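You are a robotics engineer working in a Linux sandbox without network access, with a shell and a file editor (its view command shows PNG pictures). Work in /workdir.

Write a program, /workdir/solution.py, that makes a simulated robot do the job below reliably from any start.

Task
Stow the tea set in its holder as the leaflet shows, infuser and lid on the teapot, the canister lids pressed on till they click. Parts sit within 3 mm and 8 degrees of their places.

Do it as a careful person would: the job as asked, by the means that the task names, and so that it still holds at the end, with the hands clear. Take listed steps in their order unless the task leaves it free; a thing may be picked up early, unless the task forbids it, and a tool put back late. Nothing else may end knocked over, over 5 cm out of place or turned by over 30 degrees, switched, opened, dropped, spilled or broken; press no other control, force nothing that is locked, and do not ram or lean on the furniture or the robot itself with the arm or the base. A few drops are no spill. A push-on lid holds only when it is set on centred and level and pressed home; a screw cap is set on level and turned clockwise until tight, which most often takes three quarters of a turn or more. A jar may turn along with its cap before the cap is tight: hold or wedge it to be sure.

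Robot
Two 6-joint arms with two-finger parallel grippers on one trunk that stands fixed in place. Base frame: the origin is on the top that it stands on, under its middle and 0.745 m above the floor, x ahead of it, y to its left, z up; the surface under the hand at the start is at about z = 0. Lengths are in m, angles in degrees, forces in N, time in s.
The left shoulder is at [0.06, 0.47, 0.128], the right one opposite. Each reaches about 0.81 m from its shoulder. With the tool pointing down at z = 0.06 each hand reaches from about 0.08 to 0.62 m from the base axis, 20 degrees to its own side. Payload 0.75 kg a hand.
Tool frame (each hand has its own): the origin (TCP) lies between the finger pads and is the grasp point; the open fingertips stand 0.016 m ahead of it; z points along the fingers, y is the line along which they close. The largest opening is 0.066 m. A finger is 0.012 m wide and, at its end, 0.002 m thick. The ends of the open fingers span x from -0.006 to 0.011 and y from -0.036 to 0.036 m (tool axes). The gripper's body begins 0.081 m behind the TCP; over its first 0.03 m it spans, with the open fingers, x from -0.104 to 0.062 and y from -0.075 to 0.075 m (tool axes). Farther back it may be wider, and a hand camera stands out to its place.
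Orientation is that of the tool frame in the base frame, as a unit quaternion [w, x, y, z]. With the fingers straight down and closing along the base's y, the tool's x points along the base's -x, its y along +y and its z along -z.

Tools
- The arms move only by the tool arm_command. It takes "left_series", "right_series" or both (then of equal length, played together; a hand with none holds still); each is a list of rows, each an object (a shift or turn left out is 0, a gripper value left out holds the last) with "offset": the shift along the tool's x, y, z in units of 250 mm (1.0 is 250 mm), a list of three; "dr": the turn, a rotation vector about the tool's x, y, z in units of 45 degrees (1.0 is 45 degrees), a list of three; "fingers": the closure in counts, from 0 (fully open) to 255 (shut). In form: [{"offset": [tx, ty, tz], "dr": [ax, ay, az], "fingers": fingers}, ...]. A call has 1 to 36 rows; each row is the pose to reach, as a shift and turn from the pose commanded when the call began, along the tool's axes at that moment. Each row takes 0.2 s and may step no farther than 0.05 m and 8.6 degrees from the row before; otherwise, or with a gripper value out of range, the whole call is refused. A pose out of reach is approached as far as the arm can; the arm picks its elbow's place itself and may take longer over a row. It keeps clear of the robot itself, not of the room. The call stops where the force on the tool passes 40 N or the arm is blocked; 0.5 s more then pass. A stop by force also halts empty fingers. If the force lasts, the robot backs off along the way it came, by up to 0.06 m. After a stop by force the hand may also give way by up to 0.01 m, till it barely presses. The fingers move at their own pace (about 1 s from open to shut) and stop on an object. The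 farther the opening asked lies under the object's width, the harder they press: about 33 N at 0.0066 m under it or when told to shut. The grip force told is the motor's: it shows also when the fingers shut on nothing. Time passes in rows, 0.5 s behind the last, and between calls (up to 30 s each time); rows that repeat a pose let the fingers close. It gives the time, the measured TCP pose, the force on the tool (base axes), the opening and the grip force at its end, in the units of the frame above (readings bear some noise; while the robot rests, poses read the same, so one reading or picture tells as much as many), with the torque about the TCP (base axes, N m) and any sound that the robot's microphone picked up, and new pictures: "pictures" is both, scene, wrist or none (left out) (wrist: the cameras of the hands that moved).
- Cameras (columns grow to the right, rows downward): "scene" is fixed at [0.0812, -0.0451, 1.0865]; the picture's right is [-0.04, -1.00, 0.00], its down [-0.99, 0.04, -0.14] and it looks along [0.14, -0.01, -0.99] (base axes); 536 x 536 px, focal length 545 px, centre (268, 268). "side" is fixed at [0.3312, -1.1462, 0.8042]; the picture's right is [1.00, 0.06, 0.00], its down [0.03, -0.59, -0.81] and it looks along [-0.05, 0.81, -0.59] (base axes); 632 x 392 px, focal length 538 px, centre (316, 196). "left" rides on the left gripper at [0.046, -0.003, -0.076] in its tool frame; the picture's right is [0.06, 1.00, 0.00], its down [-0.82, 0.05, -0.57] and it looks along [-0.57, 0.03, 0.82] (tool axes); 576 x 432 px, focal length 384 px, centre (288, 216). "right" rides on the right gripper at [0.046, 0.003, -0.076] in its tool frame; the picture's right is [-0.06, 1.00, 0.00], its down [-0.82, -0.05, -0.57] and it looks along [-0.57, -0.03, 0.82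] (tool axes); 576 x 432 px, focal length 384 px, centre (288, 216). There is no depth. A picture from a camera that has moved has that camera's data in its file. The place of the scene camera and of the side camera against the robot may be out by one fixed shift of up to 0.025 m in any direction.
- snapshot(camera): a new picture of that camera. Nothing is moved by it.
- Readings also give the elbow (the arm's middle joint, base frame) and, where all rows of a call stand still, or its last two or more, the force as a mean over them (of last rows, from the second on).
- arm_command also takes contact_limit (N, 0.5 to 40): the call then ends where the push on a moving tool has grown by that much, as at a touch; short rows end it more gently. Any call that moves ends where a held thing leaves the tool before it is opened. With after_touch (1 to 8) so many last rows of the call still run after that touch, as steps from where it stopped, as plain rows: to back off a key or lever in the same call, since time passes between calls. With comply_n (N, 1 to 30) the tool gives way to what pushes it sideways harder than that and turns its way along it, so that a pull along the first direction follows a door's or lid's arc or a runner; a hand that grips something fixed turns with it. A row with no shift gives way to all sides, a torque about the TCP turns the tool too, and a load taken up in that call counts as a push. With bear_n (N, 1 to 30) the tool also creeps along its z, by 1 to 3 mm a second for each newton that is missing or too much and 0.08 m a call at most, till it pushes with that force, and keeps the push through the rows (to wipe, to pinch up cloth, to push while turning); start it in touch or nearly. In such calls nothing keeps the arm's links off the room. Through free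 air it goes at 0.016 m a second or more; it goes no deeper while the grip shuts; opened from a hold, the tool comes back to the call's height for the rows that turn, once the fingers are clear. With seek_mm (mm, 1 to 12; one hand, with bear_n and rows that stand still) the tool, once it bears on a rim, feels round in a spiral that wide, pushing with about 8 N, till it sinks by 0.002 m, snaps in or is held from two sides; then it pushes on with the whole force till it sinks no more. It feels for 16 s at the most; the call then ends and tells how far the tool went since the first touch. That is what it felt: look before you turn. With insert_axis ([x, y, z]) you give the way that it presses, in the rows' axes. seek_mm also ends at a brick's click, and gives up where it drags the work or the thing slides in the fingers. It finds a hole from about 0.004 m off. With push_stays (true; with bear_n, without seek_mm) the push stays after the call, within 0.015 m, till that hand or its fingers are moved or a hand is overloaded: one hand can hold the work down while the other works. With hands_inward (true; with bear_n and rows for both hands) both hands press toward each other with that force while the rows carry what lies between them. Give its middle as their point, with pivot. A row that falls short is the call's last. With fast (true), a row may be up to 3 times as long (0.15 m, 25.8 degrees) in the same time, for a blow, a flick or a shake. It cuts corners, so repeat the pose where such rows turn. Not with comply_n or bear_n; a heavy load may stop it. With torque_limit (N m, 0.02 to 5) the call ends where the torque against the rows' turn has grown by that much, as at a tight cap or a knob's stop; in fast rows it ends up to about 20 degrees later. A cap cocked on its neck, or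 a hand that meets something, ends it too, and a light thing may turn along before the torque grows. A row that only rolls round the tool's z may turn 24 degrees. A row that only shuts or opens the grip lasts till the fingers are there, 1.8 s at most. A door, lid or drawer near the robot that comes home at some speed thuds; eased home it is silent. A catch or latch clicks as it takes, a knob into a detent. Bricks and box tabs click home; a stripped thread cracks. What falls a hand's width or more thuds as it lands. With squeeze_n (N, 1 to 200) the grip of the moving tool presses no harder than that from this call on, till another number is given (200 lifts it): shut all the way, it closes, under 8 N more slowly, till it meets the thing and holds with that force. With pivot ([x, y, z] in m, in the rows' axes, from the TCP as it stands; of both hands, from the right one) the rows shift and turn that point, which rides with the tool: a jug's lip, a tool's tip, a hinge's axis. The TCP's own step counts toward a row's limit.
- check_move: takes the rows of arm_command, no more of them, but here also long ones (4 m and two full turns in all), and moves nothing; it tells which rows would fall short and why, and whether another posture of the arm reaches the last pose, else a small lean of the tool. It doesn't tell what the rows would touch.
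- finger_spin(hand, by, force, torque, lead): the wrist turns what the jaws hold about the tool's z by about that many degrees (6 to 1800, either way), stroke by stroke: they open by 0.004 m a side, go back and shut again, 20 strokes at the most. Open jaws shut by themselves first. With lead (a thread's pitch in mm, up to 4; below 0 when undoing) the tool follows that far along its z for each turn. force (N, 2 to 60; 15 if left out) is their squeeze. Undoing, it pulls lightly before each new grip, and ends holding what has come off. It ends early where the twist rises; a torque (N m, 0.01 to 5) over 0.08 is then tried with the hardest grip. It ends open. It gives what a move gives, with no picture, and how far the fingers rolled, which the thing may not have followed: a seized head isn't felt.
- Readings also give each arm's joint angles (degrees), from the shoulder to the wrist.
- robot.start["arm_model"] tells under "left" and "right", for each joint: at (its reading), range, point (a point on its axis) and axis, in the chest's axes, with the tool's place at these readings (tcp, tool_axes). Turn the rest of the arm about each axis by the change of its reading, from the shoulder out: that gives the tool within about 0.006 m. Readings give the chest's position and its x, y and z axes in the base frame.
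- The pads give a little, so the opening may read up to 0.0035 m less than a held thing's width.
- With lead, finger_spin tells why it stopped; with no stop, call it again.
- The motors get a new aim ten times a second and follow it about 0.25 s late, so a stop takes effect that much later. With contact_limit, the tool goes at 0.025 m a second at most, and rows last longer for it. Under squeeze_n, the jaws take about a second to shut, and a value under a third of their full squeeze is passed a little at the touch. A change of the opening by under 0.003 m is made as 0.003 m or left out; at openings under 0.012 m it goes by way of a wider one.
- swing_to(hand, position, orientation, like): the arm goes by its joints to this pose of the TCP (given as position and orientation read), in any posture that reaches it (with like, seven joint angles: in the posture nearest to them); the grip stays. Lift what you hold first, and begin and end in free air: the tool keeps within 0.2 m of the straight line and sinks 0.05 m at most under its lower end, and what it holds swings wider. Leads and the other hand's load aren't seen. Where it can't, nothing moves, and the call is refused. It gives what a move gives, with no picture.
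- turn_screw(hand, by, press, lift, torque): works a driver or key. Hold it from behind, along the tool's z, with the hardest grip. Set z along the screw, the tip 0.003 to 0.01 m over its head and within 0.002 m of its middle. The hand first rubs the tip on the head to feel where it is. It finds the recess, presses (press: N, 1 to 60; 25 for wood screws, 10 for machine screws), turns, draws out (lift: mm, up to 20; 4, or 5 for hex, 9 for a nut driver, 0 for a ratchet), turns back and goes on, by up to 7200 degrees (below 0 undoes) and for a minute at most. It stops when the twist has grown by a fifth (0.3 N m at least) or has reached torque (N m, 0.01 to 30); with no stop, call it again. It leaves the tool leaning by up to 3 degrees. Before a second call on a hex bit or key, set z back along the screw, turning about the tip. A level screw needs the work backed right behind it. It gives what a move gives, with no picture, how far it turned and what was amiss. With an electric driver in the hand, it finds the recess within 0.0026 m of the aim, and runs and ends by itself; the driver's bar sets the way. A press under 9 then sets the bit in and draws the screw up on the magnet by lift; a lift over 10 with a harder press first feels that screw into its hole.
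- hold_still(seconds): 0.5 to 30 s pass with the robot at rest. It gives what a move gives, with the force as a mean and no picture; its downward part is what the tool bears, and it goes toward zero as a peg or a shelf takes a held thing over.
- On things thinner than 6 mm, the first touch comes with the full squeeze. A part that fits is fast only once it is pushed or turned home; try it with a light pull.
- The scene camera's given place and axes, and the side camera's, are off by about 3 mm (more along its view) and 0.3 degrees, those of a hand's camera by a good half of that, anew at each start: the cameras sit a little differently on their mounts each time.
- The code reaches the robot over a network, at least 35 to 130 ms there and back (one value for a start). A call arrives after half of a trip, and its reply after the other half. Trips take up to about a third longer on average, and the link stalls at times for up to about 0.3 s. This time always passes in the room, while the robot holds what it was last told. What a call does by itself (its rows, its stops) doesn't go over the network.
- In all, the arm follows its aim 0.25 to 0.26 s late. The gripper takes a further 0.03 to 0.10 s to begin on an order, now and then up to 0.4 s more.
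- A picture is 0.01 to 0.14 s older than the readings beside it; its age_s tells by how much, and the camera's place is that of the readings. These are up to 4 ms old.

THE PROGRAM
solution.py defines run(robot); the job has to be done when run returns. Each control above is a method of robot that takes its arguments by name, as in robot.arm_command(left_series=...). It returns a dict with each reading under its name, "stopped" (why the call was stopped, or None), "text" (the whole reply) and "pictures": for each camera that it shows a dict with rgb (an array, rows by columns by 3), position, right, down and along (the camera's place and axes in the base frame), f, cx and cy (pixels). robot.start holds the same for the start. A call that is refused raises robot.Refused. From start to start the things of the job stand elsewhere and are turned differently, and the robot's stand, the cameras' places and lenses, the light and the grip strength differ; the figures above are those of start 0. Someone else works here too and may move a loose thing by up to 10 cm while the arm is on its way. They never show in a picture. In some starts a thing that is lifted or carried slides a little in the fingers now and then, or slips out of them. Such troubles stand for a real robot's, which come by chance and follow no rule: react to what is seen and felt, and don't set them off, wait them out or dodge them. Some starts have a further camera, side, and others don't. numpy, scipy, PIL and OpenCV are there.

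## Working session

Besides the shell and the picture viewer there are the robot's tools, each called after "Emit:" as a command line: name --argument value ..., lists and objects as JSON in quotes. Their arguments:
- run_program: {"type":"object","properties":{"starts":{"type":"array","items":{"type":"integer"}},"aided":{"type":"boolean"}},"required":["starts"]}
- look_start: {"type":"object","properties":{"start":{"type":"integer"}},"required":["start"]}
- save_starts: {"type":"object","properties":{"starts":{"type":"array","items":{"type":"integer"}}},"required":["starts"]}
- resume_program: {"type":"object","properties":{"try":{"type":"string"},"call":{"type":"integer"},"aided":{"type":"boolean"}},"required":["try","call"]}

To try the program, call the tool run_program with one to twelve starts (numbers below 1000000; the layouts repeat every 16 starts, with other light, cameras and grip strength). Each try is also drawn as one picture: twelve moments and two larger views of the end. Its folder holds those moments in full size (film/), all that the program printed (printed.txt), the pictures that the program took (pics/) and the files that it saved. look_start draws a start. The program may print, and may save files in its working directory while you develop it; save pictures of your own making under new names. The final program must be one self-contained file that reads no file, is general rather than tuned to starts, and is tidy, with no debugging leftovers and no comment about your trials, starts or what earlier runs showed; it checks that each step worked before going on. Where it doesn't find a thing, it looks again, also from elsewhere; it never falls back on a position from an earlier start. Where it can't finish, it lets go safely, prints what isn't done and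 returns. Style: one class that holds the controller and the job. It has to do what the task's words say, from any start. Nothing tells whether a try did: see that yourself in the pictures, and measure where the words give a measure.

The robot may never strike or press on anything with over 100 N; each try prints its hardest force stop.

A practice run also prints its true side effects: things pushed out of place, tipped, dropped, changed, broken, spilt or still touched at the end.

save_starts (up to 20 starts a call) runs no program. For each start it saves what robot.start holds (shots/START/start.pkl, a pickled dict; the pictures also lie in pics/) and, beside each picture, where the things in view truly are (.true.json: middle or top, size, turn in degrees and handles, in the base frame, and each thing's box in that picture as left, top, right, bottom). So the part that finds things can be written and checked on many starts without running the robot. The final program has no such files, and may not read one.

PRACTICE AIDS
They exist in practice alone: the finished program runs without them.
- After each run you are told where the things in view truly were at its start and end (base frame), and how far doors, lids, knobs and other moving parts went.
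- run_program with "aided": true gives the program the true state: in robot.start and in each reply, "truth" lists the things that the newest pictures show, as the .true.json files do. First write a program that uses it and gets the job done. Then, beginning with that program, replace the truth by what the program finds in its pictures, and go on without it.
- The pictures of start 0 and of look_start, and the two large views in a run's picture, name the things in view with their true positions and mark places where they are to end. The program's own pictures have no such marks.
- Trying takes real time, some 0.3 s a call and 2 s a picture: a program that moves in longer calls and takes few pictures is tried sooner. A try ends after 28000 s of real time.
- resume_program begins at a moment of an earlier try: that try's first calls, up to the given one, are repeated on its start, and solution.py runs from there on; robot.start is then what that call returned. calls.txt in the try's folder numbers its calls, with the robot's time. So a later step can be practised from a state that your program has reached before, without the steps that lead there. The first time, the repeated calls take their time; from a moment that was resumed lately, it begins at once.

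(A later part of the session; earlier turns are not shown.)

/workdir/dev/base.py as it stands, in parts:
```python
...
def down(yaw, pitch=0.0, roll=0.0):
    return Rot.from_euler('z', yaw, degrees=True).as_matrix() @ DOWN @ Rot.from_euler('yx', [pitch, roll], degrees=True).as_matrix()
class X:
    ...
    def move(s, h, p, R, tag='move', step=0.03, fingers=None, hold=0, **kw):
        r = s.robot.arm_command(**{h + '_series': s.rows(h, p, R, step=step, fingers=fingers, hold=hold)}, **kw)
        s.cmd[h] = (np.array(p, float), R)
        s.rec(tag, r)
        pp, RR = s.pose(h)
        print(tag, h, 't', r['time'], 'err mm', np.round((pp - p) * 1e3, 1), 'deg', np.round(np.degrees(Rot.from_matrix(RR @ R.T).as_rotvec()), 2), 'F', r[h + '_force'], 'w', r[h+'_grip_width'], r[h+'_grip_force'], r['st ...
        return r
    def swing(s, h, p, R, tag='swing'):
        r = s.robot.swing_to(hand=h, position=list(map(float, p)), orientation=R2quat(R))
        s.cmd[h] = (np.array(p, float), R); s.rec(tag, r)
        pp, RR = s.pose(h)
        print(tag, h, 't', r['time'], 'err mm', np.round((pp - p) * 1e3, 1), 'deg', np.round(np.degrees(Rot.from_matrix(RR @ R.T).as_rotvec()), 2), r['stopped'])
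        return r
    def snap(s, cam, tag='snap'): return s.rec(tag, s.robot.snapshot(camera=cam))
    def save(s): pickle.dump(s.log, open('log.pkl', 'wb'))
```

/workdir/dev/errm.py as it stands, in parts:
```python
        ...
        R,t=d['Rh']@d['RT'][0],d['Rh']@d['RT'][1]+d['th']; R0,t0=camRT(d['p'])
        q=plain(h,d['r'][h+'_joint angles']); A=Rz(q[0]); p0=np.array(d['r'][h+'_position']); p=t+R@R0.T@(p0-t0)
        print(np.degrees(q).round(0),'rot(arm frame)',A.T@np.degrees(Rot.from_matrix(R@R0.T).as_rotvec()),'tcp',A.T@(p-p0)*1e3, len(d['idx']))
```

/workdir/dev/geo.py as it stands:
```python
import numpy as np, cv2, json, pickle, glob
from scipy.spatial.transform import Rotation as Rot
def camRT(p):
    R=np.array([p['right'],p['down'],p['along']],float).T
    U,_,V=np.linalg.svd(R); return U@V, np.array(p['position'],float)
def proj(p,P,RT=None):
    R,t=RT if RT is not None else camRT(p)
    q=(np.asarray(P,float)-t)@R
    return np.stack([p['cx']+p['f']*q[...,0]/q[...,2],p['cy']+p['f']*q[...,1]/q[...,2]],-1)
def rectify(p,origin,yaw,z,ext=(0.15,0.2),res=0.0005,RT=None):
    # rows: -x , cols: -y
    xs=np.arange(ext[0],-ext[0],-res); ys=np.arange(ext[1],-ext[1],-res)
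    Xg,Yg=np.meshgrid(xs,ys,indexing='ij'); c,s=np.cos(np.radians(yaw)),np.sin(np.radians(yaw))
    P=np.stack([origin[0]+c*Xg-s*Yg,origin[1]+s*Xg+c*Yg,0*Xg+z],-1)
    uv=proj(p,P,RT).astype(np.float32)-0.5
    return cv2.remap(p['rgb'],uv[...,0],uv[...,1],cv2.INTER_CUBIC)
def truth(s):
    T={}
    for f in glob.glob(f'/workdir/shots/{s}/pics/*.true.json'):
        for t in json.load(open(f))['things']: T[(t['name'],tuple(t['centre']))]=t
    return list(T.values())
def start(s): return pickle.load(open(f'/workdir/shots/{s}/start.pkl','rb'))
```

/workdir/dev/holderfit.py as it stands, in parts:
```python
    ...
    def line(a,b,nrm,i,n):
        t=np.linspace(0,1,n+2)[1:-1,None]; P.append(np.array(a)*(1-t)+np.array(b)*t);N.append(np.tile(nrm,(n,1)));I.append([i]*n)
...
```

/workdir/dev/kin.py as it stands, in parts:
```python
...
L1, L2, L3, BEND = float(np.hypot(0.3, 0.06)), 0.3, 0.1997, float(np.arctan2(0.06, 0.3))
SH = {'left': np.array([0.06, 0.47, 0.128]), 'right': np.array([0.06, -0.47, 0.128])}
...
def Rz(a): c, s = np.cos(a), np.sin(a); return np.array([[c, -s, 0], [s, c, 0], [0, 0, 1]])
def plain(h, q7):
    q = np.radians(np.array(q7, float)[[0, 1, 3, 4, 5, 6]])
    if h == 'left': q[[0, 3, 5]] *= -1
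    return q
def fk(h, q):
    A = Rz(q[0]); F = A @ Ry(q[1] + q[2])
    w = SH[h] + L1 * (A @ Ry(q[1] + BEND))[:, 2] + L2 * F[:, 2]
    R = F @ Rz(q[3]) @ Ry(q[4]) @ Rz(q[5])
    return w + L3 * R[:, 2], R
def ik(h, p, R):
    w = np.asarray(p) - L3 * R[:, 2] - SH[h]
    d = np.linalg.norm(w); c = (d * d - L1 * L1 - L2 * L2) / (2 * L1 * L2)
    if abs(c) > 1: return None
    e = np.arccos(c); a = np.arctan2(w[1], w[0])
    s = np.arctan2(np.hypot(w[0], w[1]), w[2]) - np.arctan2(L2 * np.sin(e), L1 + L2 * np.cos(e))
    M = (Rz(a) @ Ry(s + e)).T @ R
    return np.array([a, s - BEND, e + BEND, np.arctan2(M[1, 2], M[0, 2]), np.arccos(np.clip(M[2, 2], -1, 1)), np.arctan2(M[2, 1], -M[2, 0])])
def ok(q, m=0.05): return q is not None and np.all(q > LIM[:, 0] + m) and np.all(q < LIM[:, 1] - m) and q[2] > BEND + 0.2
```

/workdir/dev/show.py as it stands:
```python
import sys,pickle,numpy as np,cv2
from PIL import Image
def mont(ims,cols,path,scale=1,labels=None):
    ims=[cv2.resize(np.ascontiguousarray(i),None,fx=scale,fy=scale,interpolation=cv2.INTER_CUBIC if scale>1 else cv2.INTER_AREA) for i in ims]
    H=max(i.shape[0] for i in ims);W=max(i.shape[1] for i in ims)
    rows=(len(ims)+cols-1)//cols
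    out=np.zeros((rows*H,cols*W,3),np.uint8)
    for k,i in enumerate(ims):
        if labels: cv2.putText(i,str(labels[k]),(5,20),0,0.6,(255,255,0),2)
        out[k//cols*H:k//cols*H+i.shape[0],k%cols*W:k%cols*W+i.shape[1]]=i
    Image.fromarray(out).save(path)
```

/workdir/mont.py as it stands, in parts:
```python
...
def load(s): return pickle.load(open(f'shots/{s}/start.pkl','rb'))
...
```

```bash
cd /workdir/dev; cat > errm2.py <<'EOF'
import pickle,numpy as np
from kin import *; from geo import *; from base import quat2R
from scipy.optimize import least_squares
np.set_printoptions(linewidth=220,suppress=True,precision=2)
g,D=pickle.load(open('/workdir/v/hold.pkl','rb'))
for s in (0,5,7):
    L=pickle.load(open(f'/workdir/runs/003_start{s}/log.pkl','rb')); H=[(c,r) for t,c,r in L if t=='hold']
    for d,(c,r) in zip([d for d in D if d['s']==s],H): d['qc']=ik(d['hand'],*c[d['hand']])
for d in D:
    h=d['hand']; d['R'],d['t']=d['Rh']@d['RT'][0],d['Rh']@d['RT'][1]+d['th']; R0,t0=camRT(d['p'])
    d['q']=plain(h,d['r'][h+'_joint angles']); p,R=fk(h,d['q']); d['cR']=R.T@R0; d['ct']=R.T@(t0-p)
def pred(d,x):
    h=d['hand'];q=d['q'].copy(); p,R=fk(h,q)
    a=np.sin(q[1]+BEND);b=np.sin(q[1]+q[2]); 
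    e=d['qc']-q-np.radians([0,-1.2,-.4,0,-.1,0])
    q=q+np.radians(x[:6])+np.radians([0,x[18]*(a*0.8+b*0.5),x[19]*b,0,0,0])+x[20:26]*e
    p,R=fk(h,q); Rb=Rot.from_rotvec(np.radians(x[9:12])).as_matrix()
    Rc=R@Rot.from_rotvec(np.radians(x[15:18])).as_matrix()@d['cR']; t=p+R@(d['ct']+x[12:15]*1e-3)
    return Rb@Rc, SH[h]+Rb@(t-SH[h])+x[6:9]*1e-3
for name,sig in (('joints+cam',[4]*6+[.5]*3+[.01,.01,.3]+[2]*3+[.2]*3+[1e-3]*2+[1e-3]*6),('+base',[4]*6+[15]*3+[.01,.01,.3]+[2]*3+[.2]*3+[1e-3]*2+[1e-3]*6),('+baserot',[4]*6+[15]*3+[2,2,.3]+[2]*3+[.2]*3+[1e-3]*2+[1e-3]*6),('+grav+play',[4]*6+[15]*3+[.01,.01,.3]+[2]*3+[.2]*3+[1]*2+[.5]*6)):
  print(name); sig=np.array(sig)
  for s in (0,5,7):
    for h in ('left','right'):
        U=[d for d in D if d['s']==s and d['hand']==h and len(d['idx'])>170]
        def res(x):
            o=[]
            for d in U:
                R,t=pred(d,x); o.append(np.r_[(t-d['t'])*1e3,np.degrees(Rot.from_matrix(R@d['R'].T).as_rotvec())/0.15])
            return np.r_[np.concatenate(o),x/sig]
        o=least_squares(res,np.zeros(26),x_scale=sig); r=o.fun[:-26].reshape(-1,6)*[1,1,1,.15,.15,.15]
        print(s,h[0],'rms',np.sqrt((r**2).mean(0)),'q',o.x[:6],'b',o.x[6:9],*([o.x[9:12]] if 'rot' in name else []),'cam',o.x[12:15],*([o.x[18:]] if 'grav' in name else []))
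EOF
python3 errm2.py
```

```text
joints+cam
0 l rms [0.73 1.37 0.79 0.13 0.09 0.19] q [ 0.23 -0.4   0.4  -1.76 -0.82 -0.63] b [-0.42  0.47  0.13] cam [-1.66  0.82  0.86]
0 r rms [1.27 0.83 1.18 0.2  0.1  0.29] q [-1.25 -0.76 -0.53  4.01  0.67  0.56] b [-0.31 -1.31 -0.33] cam [-0.65  0.43  3.85]
5 l rms [1.21 1.25 0.83 0.18 0.17 0.11] q [ 1.24 -0.17 -0.64 -2.25  2.59  1.74] b [ 1.06  0.87 -0.2 ] cam [-0.57 -0.35  0.25]
5 r rms [0.36 0.94 0.67 0.09 0.09 0.1 ] q [-0.49 -0.74  0.87  2.47 -2.02  1.09] b [-0.88 -0.18  0.02] cam [1.91 3.04 1.03]
7 l rms [1.04 1.13 0.97 0.19 0.13 0.25] q [-0.89  0.87 -0.55  3.62  1.45 -1.12] b [ 0.15 -1.03  0.21] cam [ 0.68 -2.33 -1.01]
7 r rms [0.84 0.92 1.11 0.11 0.17 0.19] q [ 0.87  0.84 -0.73 -3.22  1.45 -1.67] b [0.75 0.48 0.27] cam [-1.55 -3.01 -1.02]
+base
0 l rms [0.73 1.26 0.59 0.12 0.09 0.19] q [ 0.3  -0.03  0.12 -1.76 -0.91 -0.56] b [-2.09  2.29  2.4 ] cam [-2.3   0.69  1.87]
0 r rms [1.   0.78 0.93 0.2  0.08 0.29] q [-0.99 -0.28 -1.41  4.04  1.02  0.84] b [-0.04 -5.47 -4.51] cam [-1.48  0.71  0.25]
5 l rms [0.46 0.42 0.85 0.09 0.04 0.09] q [ 0.08 -0.35 -0.43 -2.34  2.44  0.59] b [12.38  6.62 -0.55] cam [ 0.02 -2.8   0.4 ]
5 r rms [0.25 0.26 0.25 0.05 0.06 0.1 ] q [-1.14 -0.09  0.01  2.43 -1.86  0.44] b [-8.73 -0.12 -0.06] cam [0.27 2.25 0.57]
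7 l rms [0.67 0.89 0.87 0.18 0.12 0.25] q [-0.65  0.46  0.24  3.66  1.14 -0.89] b [ 1.03 -5.37  2.79] cam [ 1.84 -1.85  0.35]
7 r rms [0.75 0.67 1.06 0.09 0.16 0.16] q [ 1.36  0.5  -0.07 -3.18  1.17 -1.16] b [ 7.02 -0.09  3.55] cam [ 0.02 -1.82  1.61]
+baserot
0 l rms [0.67 1.27 0.41 0.12 0.1  0.18] q [ 0.36 -0.2   0.1  -1.54 -0.93 -0.52] b [-3.5   1.65  2.6 ] [0.06 0.38 0.  ] cam [-2.31  0.83  1.63]
0 r rms [0.67 0.84 0.69 0.15 0.08 0.21] q [-0.95 -0.74 -1.31  3.02  0.74  0.95] b [-3.58 -3.82 -1.25] [ 0.06  1.41 -0.01] cam [-1.28  0.43  1.14]
5 l rms [0.21 0.44 0.24 0.04 0.03 0.06] q [ 0.13 -0.72 -0.46 -1.78  2.47  0.66] b [ 9.78  5.09 -0.76] [0.02 0.79 0.  ] cam [ 0.06 -2.62 -0.06]
5 r rms [0.24 0.26 0.29 0.04 0.04 0.1 ] q [-1.12  0.33  0.03  2.37 -1.87  0.48] b [-8.67 -0.01 -0.33] [ 0.42 -0.24 -0.01] cam [0.25 2.29 0.57]
7 l rms [0.54 0.76 0.5  0.16 0.11 0.26] q [-0.71  0.18  0.35  3.21  1.25 -0.87] b [ 3.48 -4.45  1.92] [ 0.47 -0.35 -0.  ] cam [ 1.98 -2.06  0.1 ]
7 r rms [0.69 0.64 1.1  0.1  0.14 0.16] q [ 1.34 -0.17 -0.07 -3.    1.24 -1.17] b [ 7.65 -0.06  4.02] [-0.75  0.14  0.01] cam [ 0.26 -1.81  1.59]
+grav+play
0 l rms [0.7  0.75 0.69 0.12 0.08 0.08] q [ 0.33  0.38 -0.41 -1.77 -0.84 -0.53] b [-2.87  2.63  1.76] cam [-2.36  0.84  0.96] [-0.26  0.33 -0.39 -0.14 -0.18 -0.14 -0.3  -0.45]
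0 r rms [0.97 0.8  0.91 0.13 0.08 0.19] q [-0.86  0.05 -1.18  4.09  0.95  0.95] b [ 0.94 -6.35 -3.46] cam [-1.05  0.92  0.42] [-0.17 -0.34 -0.29  0.02  0.03 -0.42 -0.03 -0.51]
5 l rms [0.38 0.35 0.77 0.09 0.04 0.06] q [ 0.13 -0.17 -0.27 -2.37  2.41  0.64] b [11.97  6.13 -1.16] cam [ 0.03 -2.53 -0.22] [-0.21 -0.11 -0.12 -0.07 -0.18 -0.09 -0.05 -0.16]
5 r rms [0.21 0.19 0.2  0.04 0.06 0.06] q [-1.15  0.07 -0.36  2.44 -1.68  0.41] b [-9.01 -0.34 -0.92] cam [0.25 2.23 0.4 ] [-0.14  0.16 -0.03  0.01 -0.02 -0.15 -0.04 -0.22]
7 l rms [0.37 0.8  0.94 0.12 0.1  0.18] q [-0.58  0.51 -0.55  3.63  1.63 -0.85] b [ 0.38 -5.71  0.49] cam [ 1.89 -1.72  0.16] [-0.04  0.41 -0.27 -0.12 -0.12 -0.54 -0.28 -0.44]
7 r rms [0.73 0.6  1.02 0.09 0.11 0.1 ] q [ 1.28  0.08 -0.07 -3.19  1.64 -1.27] b [6.49 0.97 1.07] cam [ 0.02 -2.    1.92] [ 0.23 -0.24  0.04 -0.01  0.03 -0.39 -0.07 -0.37]
```

```bash
cd /workdir; sed -i "s/^        print(tag, h, 't', r\['time'\], 'err mm'/        s.say(tag, h, 't', r['time'], 'err mm'/" dev/base.py; cat >> dev/base.py <<'EOF'
    def say(s,*a):
        with open('dbg.txt','a') as f: print(*a,file=f)
EOF
cat dev/base.py dev/kin.py - > solution.py <<'EOF'
def bearing(h,p): return np.degrees(np.arctan2(p[1]-SH[h][1],p[0]-SH[h][0]))
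def run(robot):
    x = X(robot)
    T = robot.start['truth']
    hold = [t for t in T if 'holder' in t['name']][0]; hc=np.array(hold['centre'])
    rng=np.random.default_rng(1)
    def go(h,p,R,**kw):
        p0,R0=x.cmd[h]; w=Rot.from_matrix(R0.T@R).as_rotvec()
        if not all(ok(ik(h,p0+(np.array(p)-p0)*u,R0@Rot.from_rotvec(w*u).as_matrix())) for u in np.linspace(0.1,1,10)):
            x.say('skip',p); return None
        r=x.move(h,p,R,**kw)
        if 'out of reach' in r['text'] or r['stopped']: raise Exception(r['text'])
        return r
    try:
        park={'right':[0.3, -0.55, 0.25],'left':[0.3, 0.55, 0.25]}
        for h in park: x.swing(h,park[h],down(bearing(h,park[h])))
        x.snap('scene'); x.snap('side')
        for h in ('left','right'):
            sg=1 if h=='left' else -1
            n=0
            p=np.array([0.25,hc[1]+sg*0.15,0.16]); go(h,p,down(bearing(h,p)))
            for k in range(300):
                if n>=8: break
                p=hc+[rng.uniform(-0.16,0.07),sg*rng.uniform(-0.1,0.22),rng.uniform(0.11,0.2)]
                yaw=bearing(h,p)+rng.uniform(-60,60); pit=rng.uniform(-15,25)
                R=down(yaw,-pit)
                c=p+R@[0.046,0,-0.076]; a=R@[-0.57,0,0.82]; hit=c+a*(0.03-c[2])/a[2]
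                if abs(hit[0]-hc[0])>0.08 or abs(hit[1]-hc[1])>0.12: continue
                if go(h,p,R,tag='hold',pictures='wrist') is not None: n+=1
            for y in ((0.17,0.1) if h=='left' else (-0.16,-0.12,-0.06)):
                go(h,[0.40,hc[1]+y,0.14],down(-sg*10,15))
                go(h,[0.47,hc[1]+y,0.085],down(-sg*10,15),tag='leaf',pictures='wrist')
                go(h,[0.47,hc[1]+y,0.17],down(-sg*10,25),tag='leaf',pictures='wrist')
                go(h,[0.40,hc[1]+y,0.17],down(-sg*10,15))
            names=('clay teapot','tea infuser','teapot lid','pair of tea tongs','tasting cup','aroma cup') if h=='left' else ('tea pitcher','black tea canister','gold tea canister')
            for nm in names:
                c=np.array([t for t in T if t['name']==nm and t['centre'][1]*sg>0][0]['centre']); b=bearing(h,c)
                for dy,pit,back,z in ((0,-15,0.0,0.10),(50,0,0.02,0.085),(-50,0,0.02,0.085),(0,20,0.04,0.09)):
                    u=np.array([np.cos(np.radians(b+dy)),np.sin(np.radians(b+dy)),0]); p=c*[1,1,0]-back*u+[0,0,z]
                    go(h,x.cmd[h][0]*[1,1,0]+[0,0,0.13],x.cmd[h][1])
                    if go(h,p*[1,1,0]+[0,0,0.13],down(b+dy,pit)) is not None:
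                        go(h,p,down(b+dy,pit),tag=nm,pictures='wrist')
            go(h,x.cmd[h][0]*[1,1,0]+[0,0,0.15],x.cmd[h][1])
            x.swing(h,park[h],down(bearing(h,park[h])))
    finally:
        x.save()
EOF
```

```text
(no output)
```

Emit:
run_program --starts '[13]' --aided true

```text
start 13: the program crashed; ended at 170 s after 106 calls; force stops 0; side effects: none; picture: runs/004_start13/film.png
truly, at the start (base frame, m): tea set holder middle [0.357, 0.012, 0.015], turned -95.0 degrees; tasting cup middle [0.324, 0.378, 0.018], turned 160.0 degrees; aroma cup middle [0.084, 0.083, 0.025], turned 45.0 degrees; tasting cup middle [0.064, 0.306, 0.018], turned -174.0 degrees; aroma cup middle [0.099, -0.154, 0.025], turned -17.0 degrees; tasting cup middle [0.332, -0.229, 0.018], turned -71.0 degrees; aroma cup middle [0.469, -0.211, 0.025], turned -177.0 degrees; tasting cup middle [0.16, -0.071, 0.018], turned 16.0 degrees; aroma cup middle [0.186, -0.362, 0.025], turned 108.0 degrees; clay teapot middle [0.433, 0.27, 0.023], turned -108.0 degrees; tea infuser middle [0.339, 0.287, 0.019], turned -93.0 degrees; teapot lid middle [0.223, 0.394, 0.013], turned 24.0 degrees; tea pitcher middle [0.162, 0.032, 0.03], turned -163.0 degrees; black tea canister middle [0.128, -0.275, 0.03], turned -103.0 degrees; gold tea canister middle [0.532, -0.273, 0.03], turned 169.0 degrees; pair of tea tongs middle [0.154, 0.201, 0.008], turned 113.0 degrees
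truly, at the end (base frame, m): tea set holder middle [0.357, 0.012, 0.015], turned -95.0 degrees; tasting cup middle [0.324, 0.378, 0.018], turned 160.0 degrees; aroma cup middle [0.084, 0.083, 0.025], turned 45.0 degrees; tasting cup middle [0.064, 0.306, 0.018], turned -174.0 degrees; aroma cup middle [0.099, -0.154, 0.025], turned -17.0 degrees; tasting cup middle [0.332, -0.229, 0.018], turned -71.0 degrees; aroma cup middle [0.469, -0.211, 0.025], turned -177.0 degrees; tasting cup middle [0.16, -0.071, 0.018], turned 16.0 degrees; aroma cup middle [0.186, -0.362, 0.025], turned 108.0 degrees; clay teapot middle [0.433, 0.27, 0.023], turned -108.0 degrees; tea infuser middle [0.339, 0.287, 0.019], turned -93.0 degrees; teapot lid middle [0.223, 0.394, 0.013], turned 24.0 degrees; tea pitcher middle [0.162, 0.032, 0.03], turned -163.0 degrees; black tea canister middle [0.128, -0.275, 0.03], turned -103.0 degrees; gold tea canister middle [0.532, -0.273, 0.03], turned 169.0 degrees; pair of tea tongs middle [0.154, 0.201, 0.008], turned 113.0 degrees
Traceback (most recent call last):
  File "solution.py", line 103, in run
    c=np.array([t for t in T if t['name']==nm and t['centre'][1]*sg>0][0]['centre']); b=bearing(h,c)
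               ~~~~~~~~~~~~~~~~~~~~~~~~~~~~~~~~~~~~~~~~~~~~~~~~~~~~~~~^^^
IndexError: list index out of range
```

```bash
cd /workdir; python3 - <<'EOF'
import pickle,sys
sys.path.insert(0,'dev')
from show import *
L=pickle.load(open('runs/004_start13/log.pkl','rb'))
pic=lambda i:list(L[i][2]['pictures'].values())[0]['rgb']
print([(i,l[0]) for i,l in enumerate(L) if l[2].get('pictures') and l[0]!='hold'])
ids=[i for i,l in enumerate(L) if l[0]=='leaf']
mont([pic(i)[::-1,::-1][:300,80:500] for i in ids],4,'v/a.png',1.15,ids)
ids=[i for i,l in enumerate(L) if l[0] in('clay teapot','tea infuser','teapot lid','pair of tea tongs')]
mont([pic(i)[40:380,110:470] for i in ids],4,'v/b.png',1.1,ids)
EOF
```

```text
[(0, 'start'), (3, 'snap'), (4, 'snap'), (15, 'leaf'), (21, 'clay teapot'), (24, 'clay teapot'), (27, 'clay teapot'), (30, 'clay teapot'), (33, 'tea infuser'), (36, 'tea infuser'), (39, 'tea infuser'), (42, 'tea infuser'), (45, 'teapot lid'), (48, 'teapot lid'), (51, 'teapot lid'), (54, 'teapot lid'), (57, 'pair of tea tongs'), (60, 'pair of tea tongs'), (63, 'pair of tea tongs'), (66, 'pair of tea tongs'), (69, 'tasting cup'), (72, 'tasting cup'), (75, 'tasting cup'), (78, 'tasting cup'), (81, 'aroma cup'), (84, 'aroma cup'), (87, 'aroma cup'), (90, 'aroma cup'), (103, 'leaf')]
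```

View /workdir/v/a.png

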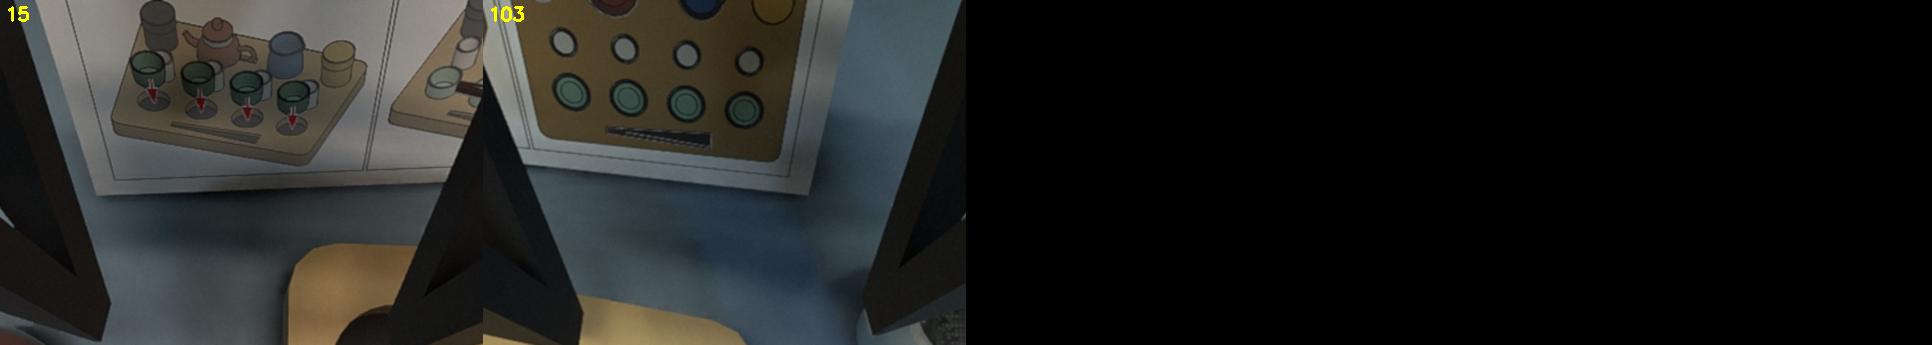

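View /workdir/v/b.png

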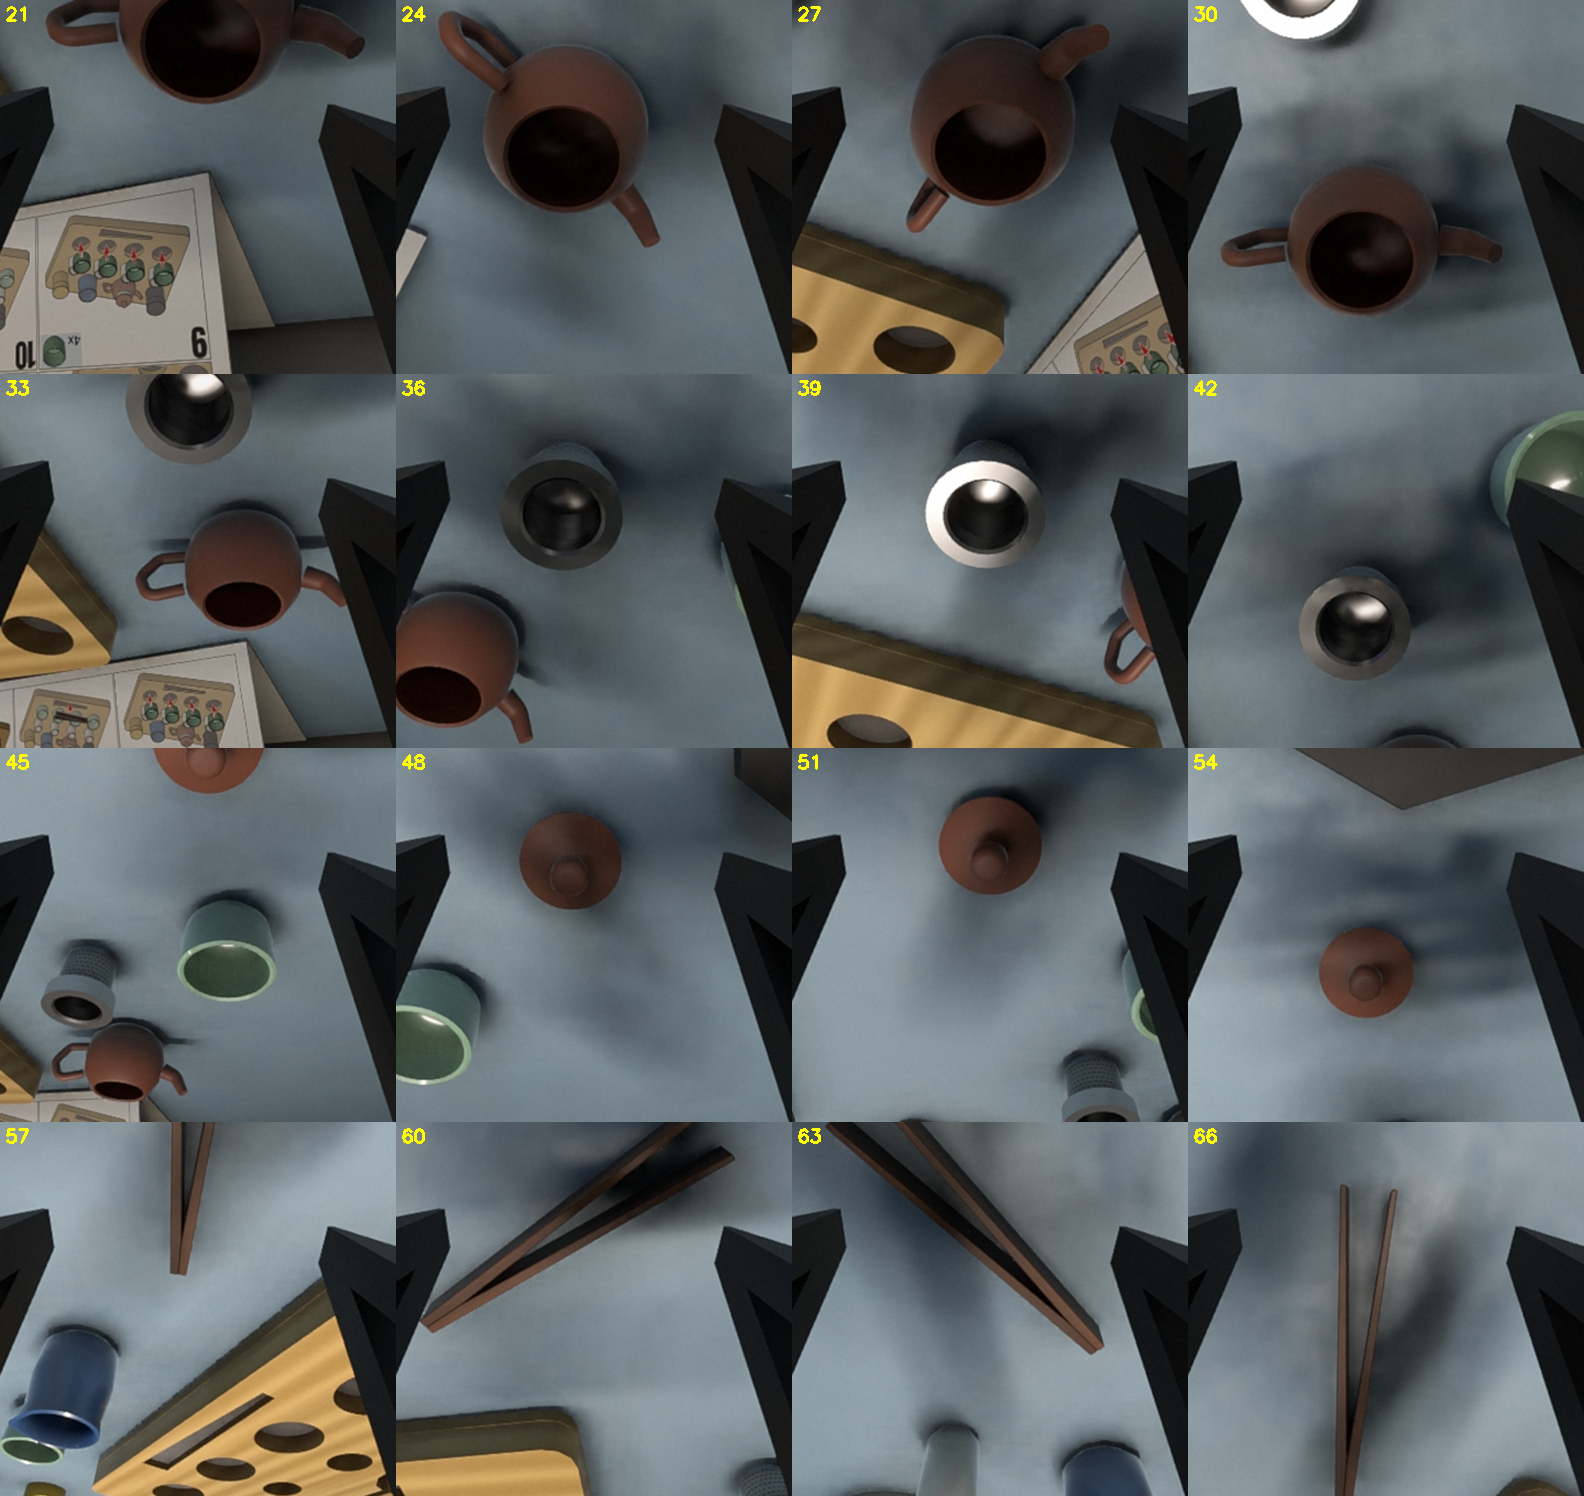

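```bash
cd /workdir; python3 - <<'EOF'
import pickle,sys
sys.path.insert(0,'dev')
from show import *; from geo import *
L=pickle.load(open('runs/004_start13/log.pkl','rb'))
pic=lambda i:list(L[i][2]['pictures'].values())[0]['rgb']
g=lambda im:np.clip((im/255.)**0.7*300,0,255).astype(np.uint8)
L2=pickle.load(open('runs/002_start0/log.pkl','rb'))
a=cv2.resize(start(0)['pictures']['right']['rgb'][::-1,::-1][100:240,70:230],None,fx=4,fy=4,interpolation=cv2.INTER_CUBIC)
b=cv2.resize(start(0)['pictures']['left']['rgb'][::-1,::-1][0:220,60:540],None,fx=2.6,fy=2.6,interpolation=cv2.INTER_CUBIC)
c=cv2.resize(pic(15)[::-1,::-1][0:170,150:450],None,fx=3,fy=3,interpolation=cv2.INTER_CUBIC)
d=cv2.resize(pic(103)[::-1,::-1][0:170,100:400],None,fx=3,fy=3,interpolation=cv2.INTER_CUBIC)
out=np.zeros((1090,1890,3),np.uint8); out[:560,:640]=a; out[:572,640:640+1248]=b; out[575:575+510,:900]=g(c); out[575:575+510,900:1800]=g(d)
Image.fromarray(out).save('v/a.png')
EOF
```

```text
(no output)
```

View /workdir/v/a.png

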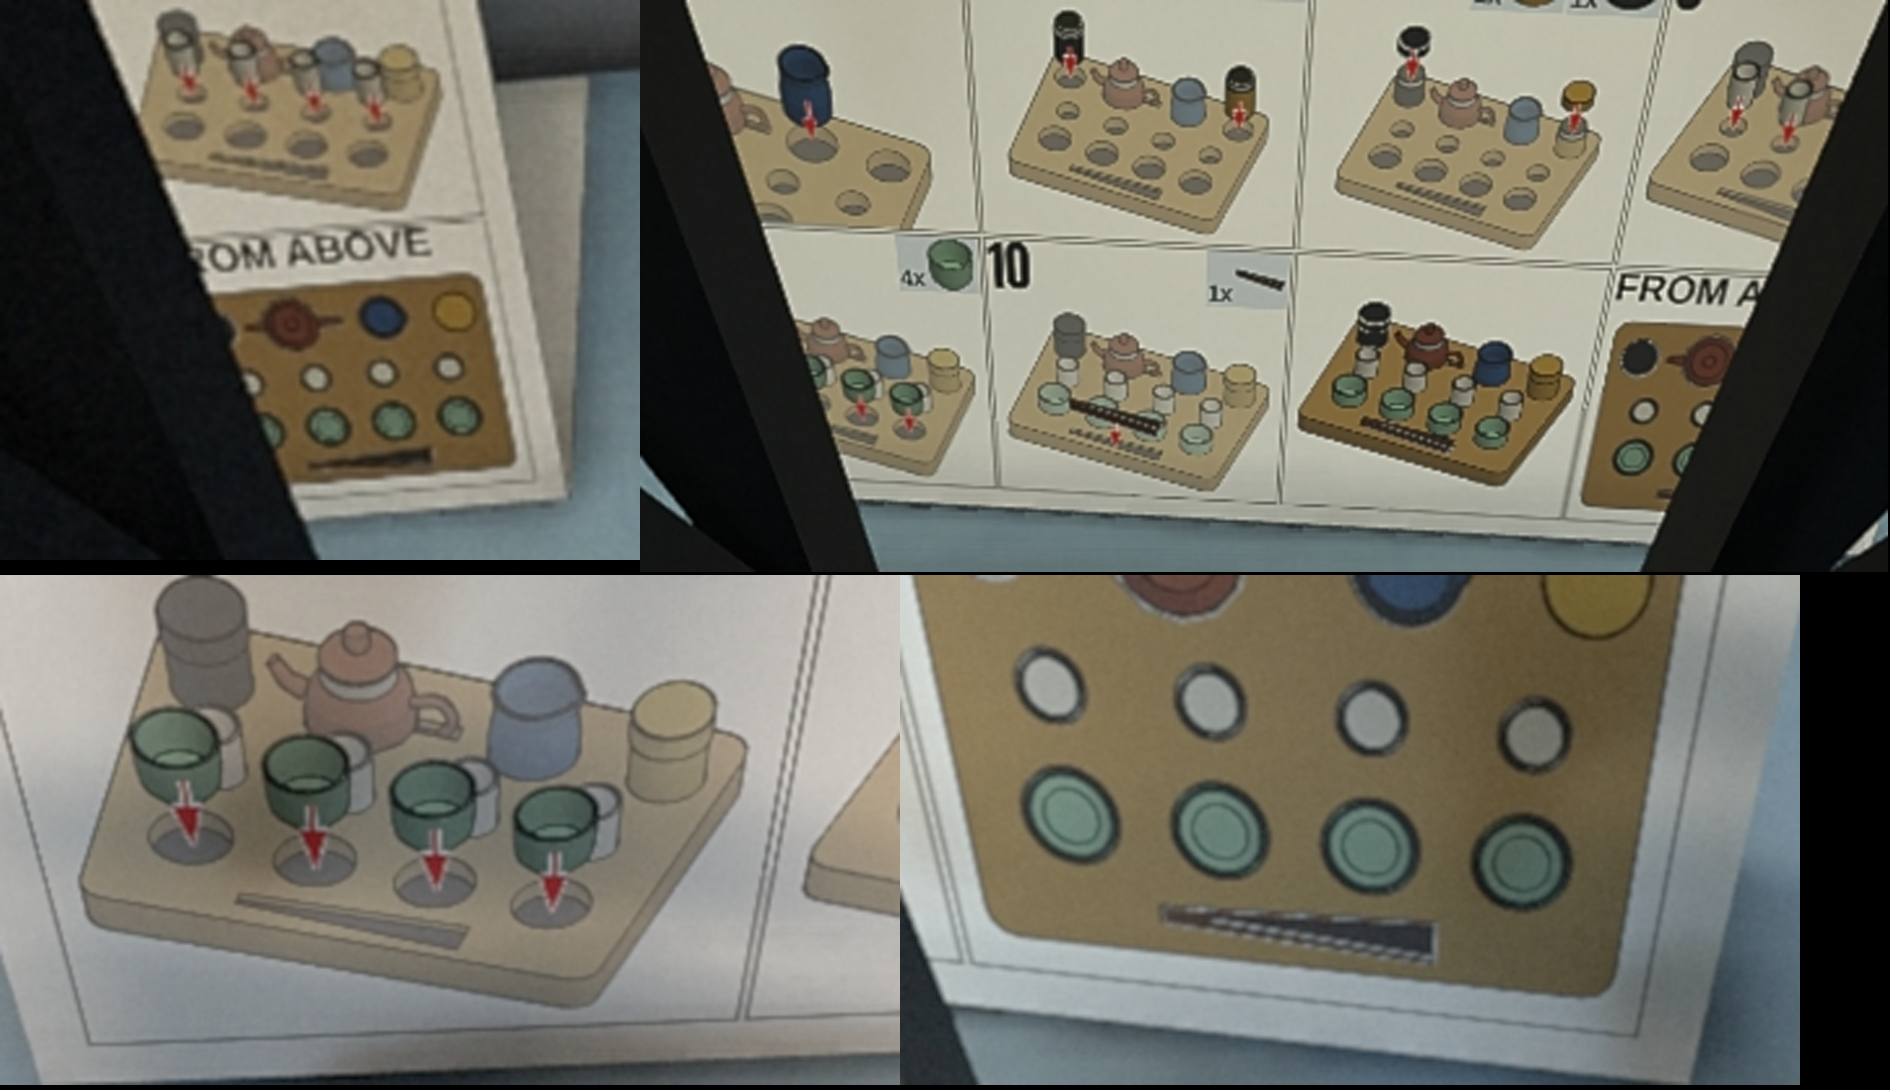

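```bash
cd /workdir/dev; cat > fr.py <<'EOF'
import pickle,numpy as np
from kin import *; from base import quat2R
np.set_printoptions(linewidth=220,suppress=True,precision=2)
for run in ('003_start0','003_start5','003_start7','004_start13'):
    L=pickle.load(open(f'/workdir/runs/{run}/log.pkl','rb'))
    for h in ('left','right'):
        rows=[]
        for (t0,c0,r0),(t,c,r) in zip(L[1:],L[2:]):
            if t.startswith(('hys','swing','snap','still')) or np.allclose(c0[h][0],c[h][0]): continue
            p0,R0=c0[h];p,R=c[h]; w=Rot.from_matrix(R0.T@R).as_rotvec()
            qc=ik(h,p,R); qb=ik(h,p0+(p-p0)*0.75,R0@Rot.from_rotvec(w*0.75).as_matrix()); q=plain(h,r[h+'_joint angles'])
            rows.append((np.degrees(q-qc),np.degrees(qc-qb),q))
        if len(rows)<14: continue
        E,Dq,Q=map(np.array,zip(*rows)); out=''
        for j in range(6):
            m=abs(Dq[:,j])>0.7; tz=np.array([fk(h,q)[1][:,2]@Rz(q[0])[:,0] for q in Q])
            G={1:[np.sin(Q[:,1]+BEND),np.sin(Q[:,1]+Q[:,2])],2:[np.sin(Q[:,1]+Q[:,2])],4:[tz]}.get(j,[np.ones(len(Q))])
            A=np.array([-np.sign(Dq[:,j])]+G).T[m]; x=np.linalg.lstsq(A,E[m,j],rcond=None)[0]
            out+=f' j{j+1} {x} s{np.std(E[m,j]-A@x):.2f}'
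        print(run[4:],h[0],len(rows),out)
EOF
python3 fr.py; python3 - <<'EOF'
from geo import *; from show import *
ims=[]
for s in range(16):
    p=start(s)['pictures']['scene']; h=[t for t in truth(s) if 'holder' in t['name']][0]
    im=rectify(p,[h['centre'][0]+0.21,h['centre'][1]-0.05],0,0.07,ext=(0.10,0.20),res=0.0009)
    ims.append(np.clip(im*(230/np.percentile(im,90)),0,255).astype(np.uint8))
mont(ims,4,'/workdir/v/a.png',1,list(range(16)))
EOF
```

```text
start0 l 19  j1 [0.25 0.02] s0.13 j2 [0.62 1.05 0.59] s0.17 j3 [0.41 0.55] s0.15 j4 [ 0.34 -0.05] s0.15 j5 [0.13 0.43] s0.21 j6 [0.37 0.02] s0.11
start0 r 19  j1 [0.26 0.02] s0.12 j2 [0.72 0.07 1.  ] s0.25 j3 [0.68 0.65] s0.44 j4 [ 0.24 -0.09] s0.18 j5 [0.24 1.02] s0.36 j6 [ 0.48 -0.03] s0.16
start5 l 19  j1 [ 0.46 -0.27] s1.11 j2 [0.79 0.9  0.65] s0.17 j3 [0.62 0.58] s0.36 j4 [0.31 0.05] s0.18 j5 [0.02 1.3 ] s0.34 j6 [ 0.47 -0.01] s0.32
start5 r 19  j1 [ 0.23 -0.02] s0.10 j2 [0.58 0.49 0.77] s0.15 j3 [0.63 0.56] s0.25 j4 [ 0.21 -0.  ] s0.23 j5 [0.18 0.6 ] s0.21 j6 [ 0.38 -0.05] s0.19
start7 l 19  j1 [0.26 0.01] s0.14 j2 [0.55 0.3  0.82] s0.18 j3 [0.53 0.55] s0.25 j4 [0.34 0.09] s0.21 j5 [0.15 0.93] s0.20 j6 [0.45 0.07] s0.19
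start7 r 19  j1 [0.16 0.  ] s0.13 j2 [0.69 0.35 1.01] s0.34 j3 [0.45 0.56] s0.59 j4 [ 0.29 -0.01] s0.10 j5 [0.03 1.35] s0.32 j6 [ 0.46 -0.05] s0.15
start13 l 87  j1 [ 0.29 -0.04] s0.15 j2 [0.53 0.77 0.7 ] s0.27 j3 [0.53 0.44] s0.30 j4 [ 0.2  -0.01] s0.14 j5 [0.28 0.22] s0.24 j6 [0.49 0.05] s0.21
start13 r 14  j1 [0.07 0.  ] s0.16 j2 [ 0.84 -0.5   1.52] s0.20 j3 [0.71 0.68] s0.39 j4 [ 0.2  -0.09] s0.10 j5 [0.1  1.69] s0.26 j6 [0.51 0.05] s0.17
```

View /workdir/v/a.png

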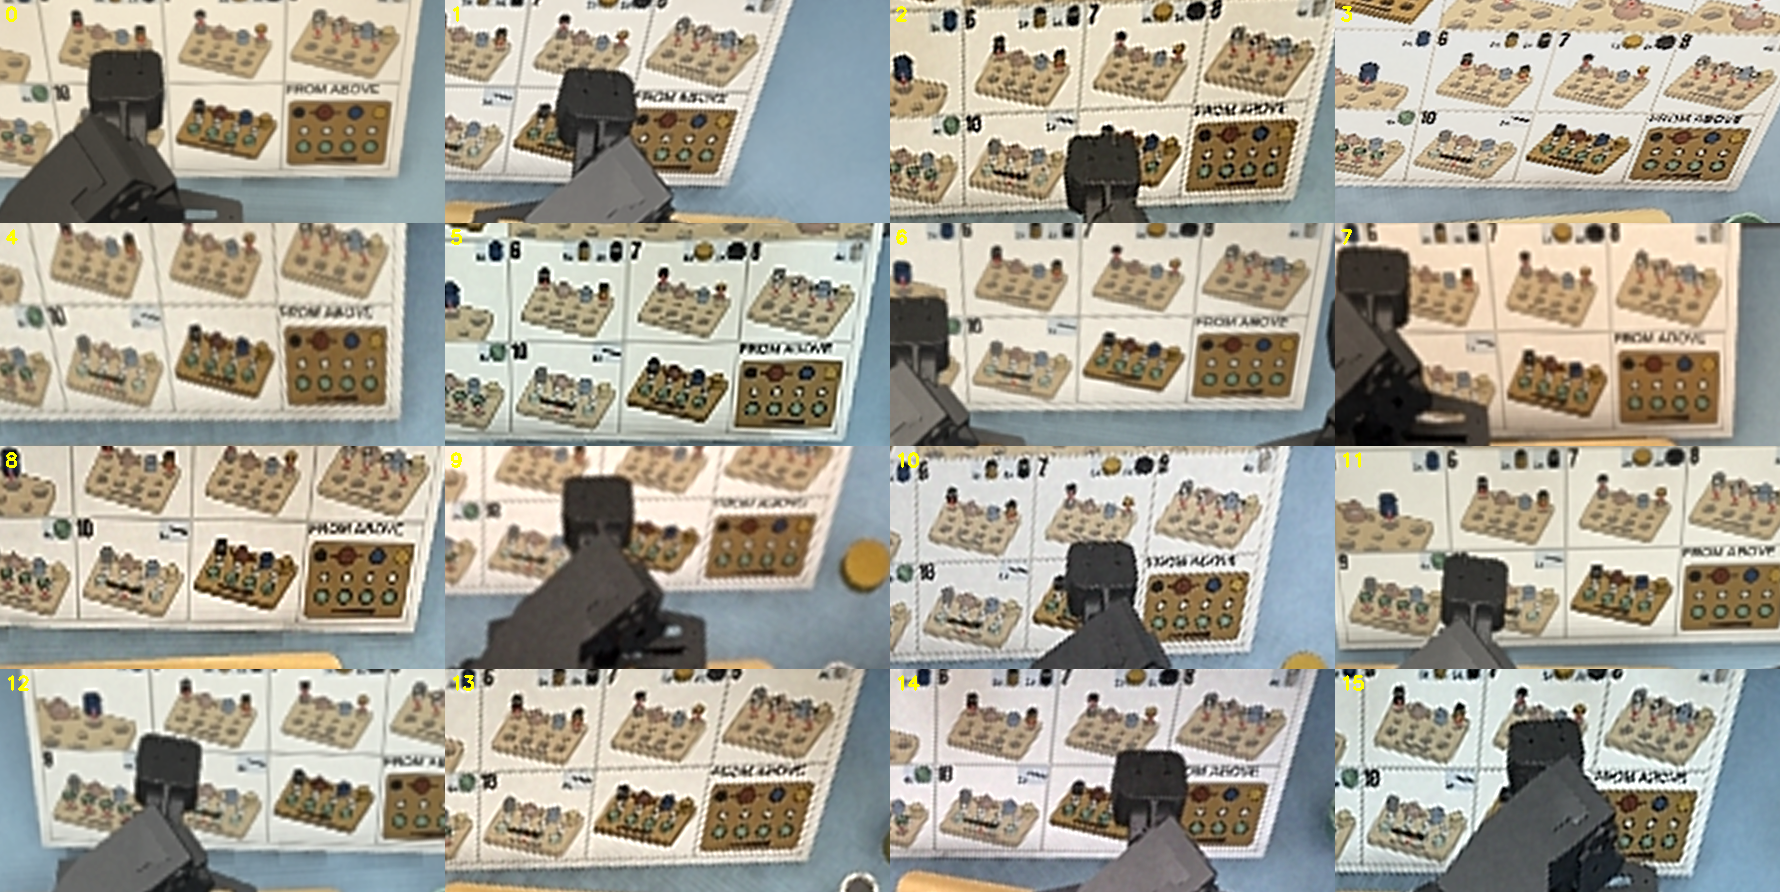

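```bash
cd /workdir; python3 - <<'EOF'
import pickle,sys
sys.path.insert(0,'dev')
from show import *; from geo import *
L=pickle.load(open('runs/004_start13/log.pkl','rb'))
pic=lambda i:list(L[i][2]['pictures'].values())[0]['rgb']
g=lambda im:np.clip((im/255.)**0.5*330,0,255).astype(np.uint8)
a=cv2.resize(g(pic(48)),None,fx=2,fy=2,interpolation=cv2.INTER_CUBIC)
for x in range(0,576,50): cv2.putText(a,str(x),(2*x,12),0,0.4,(255,255,0),1); cv2.line(a,(2*x,14),(2*x,22),(255,255,0))
for y in range(0,432,50): cv2.putText(a,str(y),(576,2*y),0,0.4,(255,255,0),1); cv2.line(a,(566,2*y),(574,2*y),(255,255,0))
s=start(0)['pictures']['side']['rgb'][0:150,230:430]; s2=start(4)['pictures']['side']['rgb']
b=np.zeros((864,800,3),np.uint8); b[:450,:600]=cv2.resize(g(s),None,fx=3,fy=3,interpolation=cv2.INTER_CUBIC); 
s2=g(start(6)['pictures']['side']['rgb'])[:410,:800]; b[450:450+s2.shape[0],:s2.shape[1]]=s2
Image.fromarray(np.hstack([a,b])).save('v/a.png')
for s in range(16): print(s,start(s)['pictures']['side']['position'],start(s)['pictures']['side']['f'],end='; ')
EOF
```

```text
0 [ 0.3312 -1.1462  0.8042] 538.5; 1 [-0.3086 -0.6631  0.663 ] 521.2; 2 [ 0.5502 -1.1566  1.5131] 538.5; 3 [-0.1099  0.5096  0.8737] 395.5; 4 [-0.2448  0.4935  0.9269] 458.9; 5 [ 0.5151 -1.5688  1.068 ] 538.5; 6 [-0.3768 -0.5225  0.7296] 445.3; 7 [-0.1247 -0.3969  0.9604] 369.1; 8 [-0.7061 -1.1078  1.2961] 538.5; 9 [-0.3744 -0.5136  0.7077] 440.3; 10 [ 0.5347 -0.4929  0.9991] 442.3; 11 [-0.1013 -0.544   0.8767] 470.2; 12 [-0.2502 -0.6726  0.8193] 538.5; 13 [ 0.3718 -0.6608  0.7538] 431.6; 14 [-0.3575 -0.5347  0.7107] 519.7; 15 [ 0.5622 -0.3432  0.9676] 369.7; 
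```

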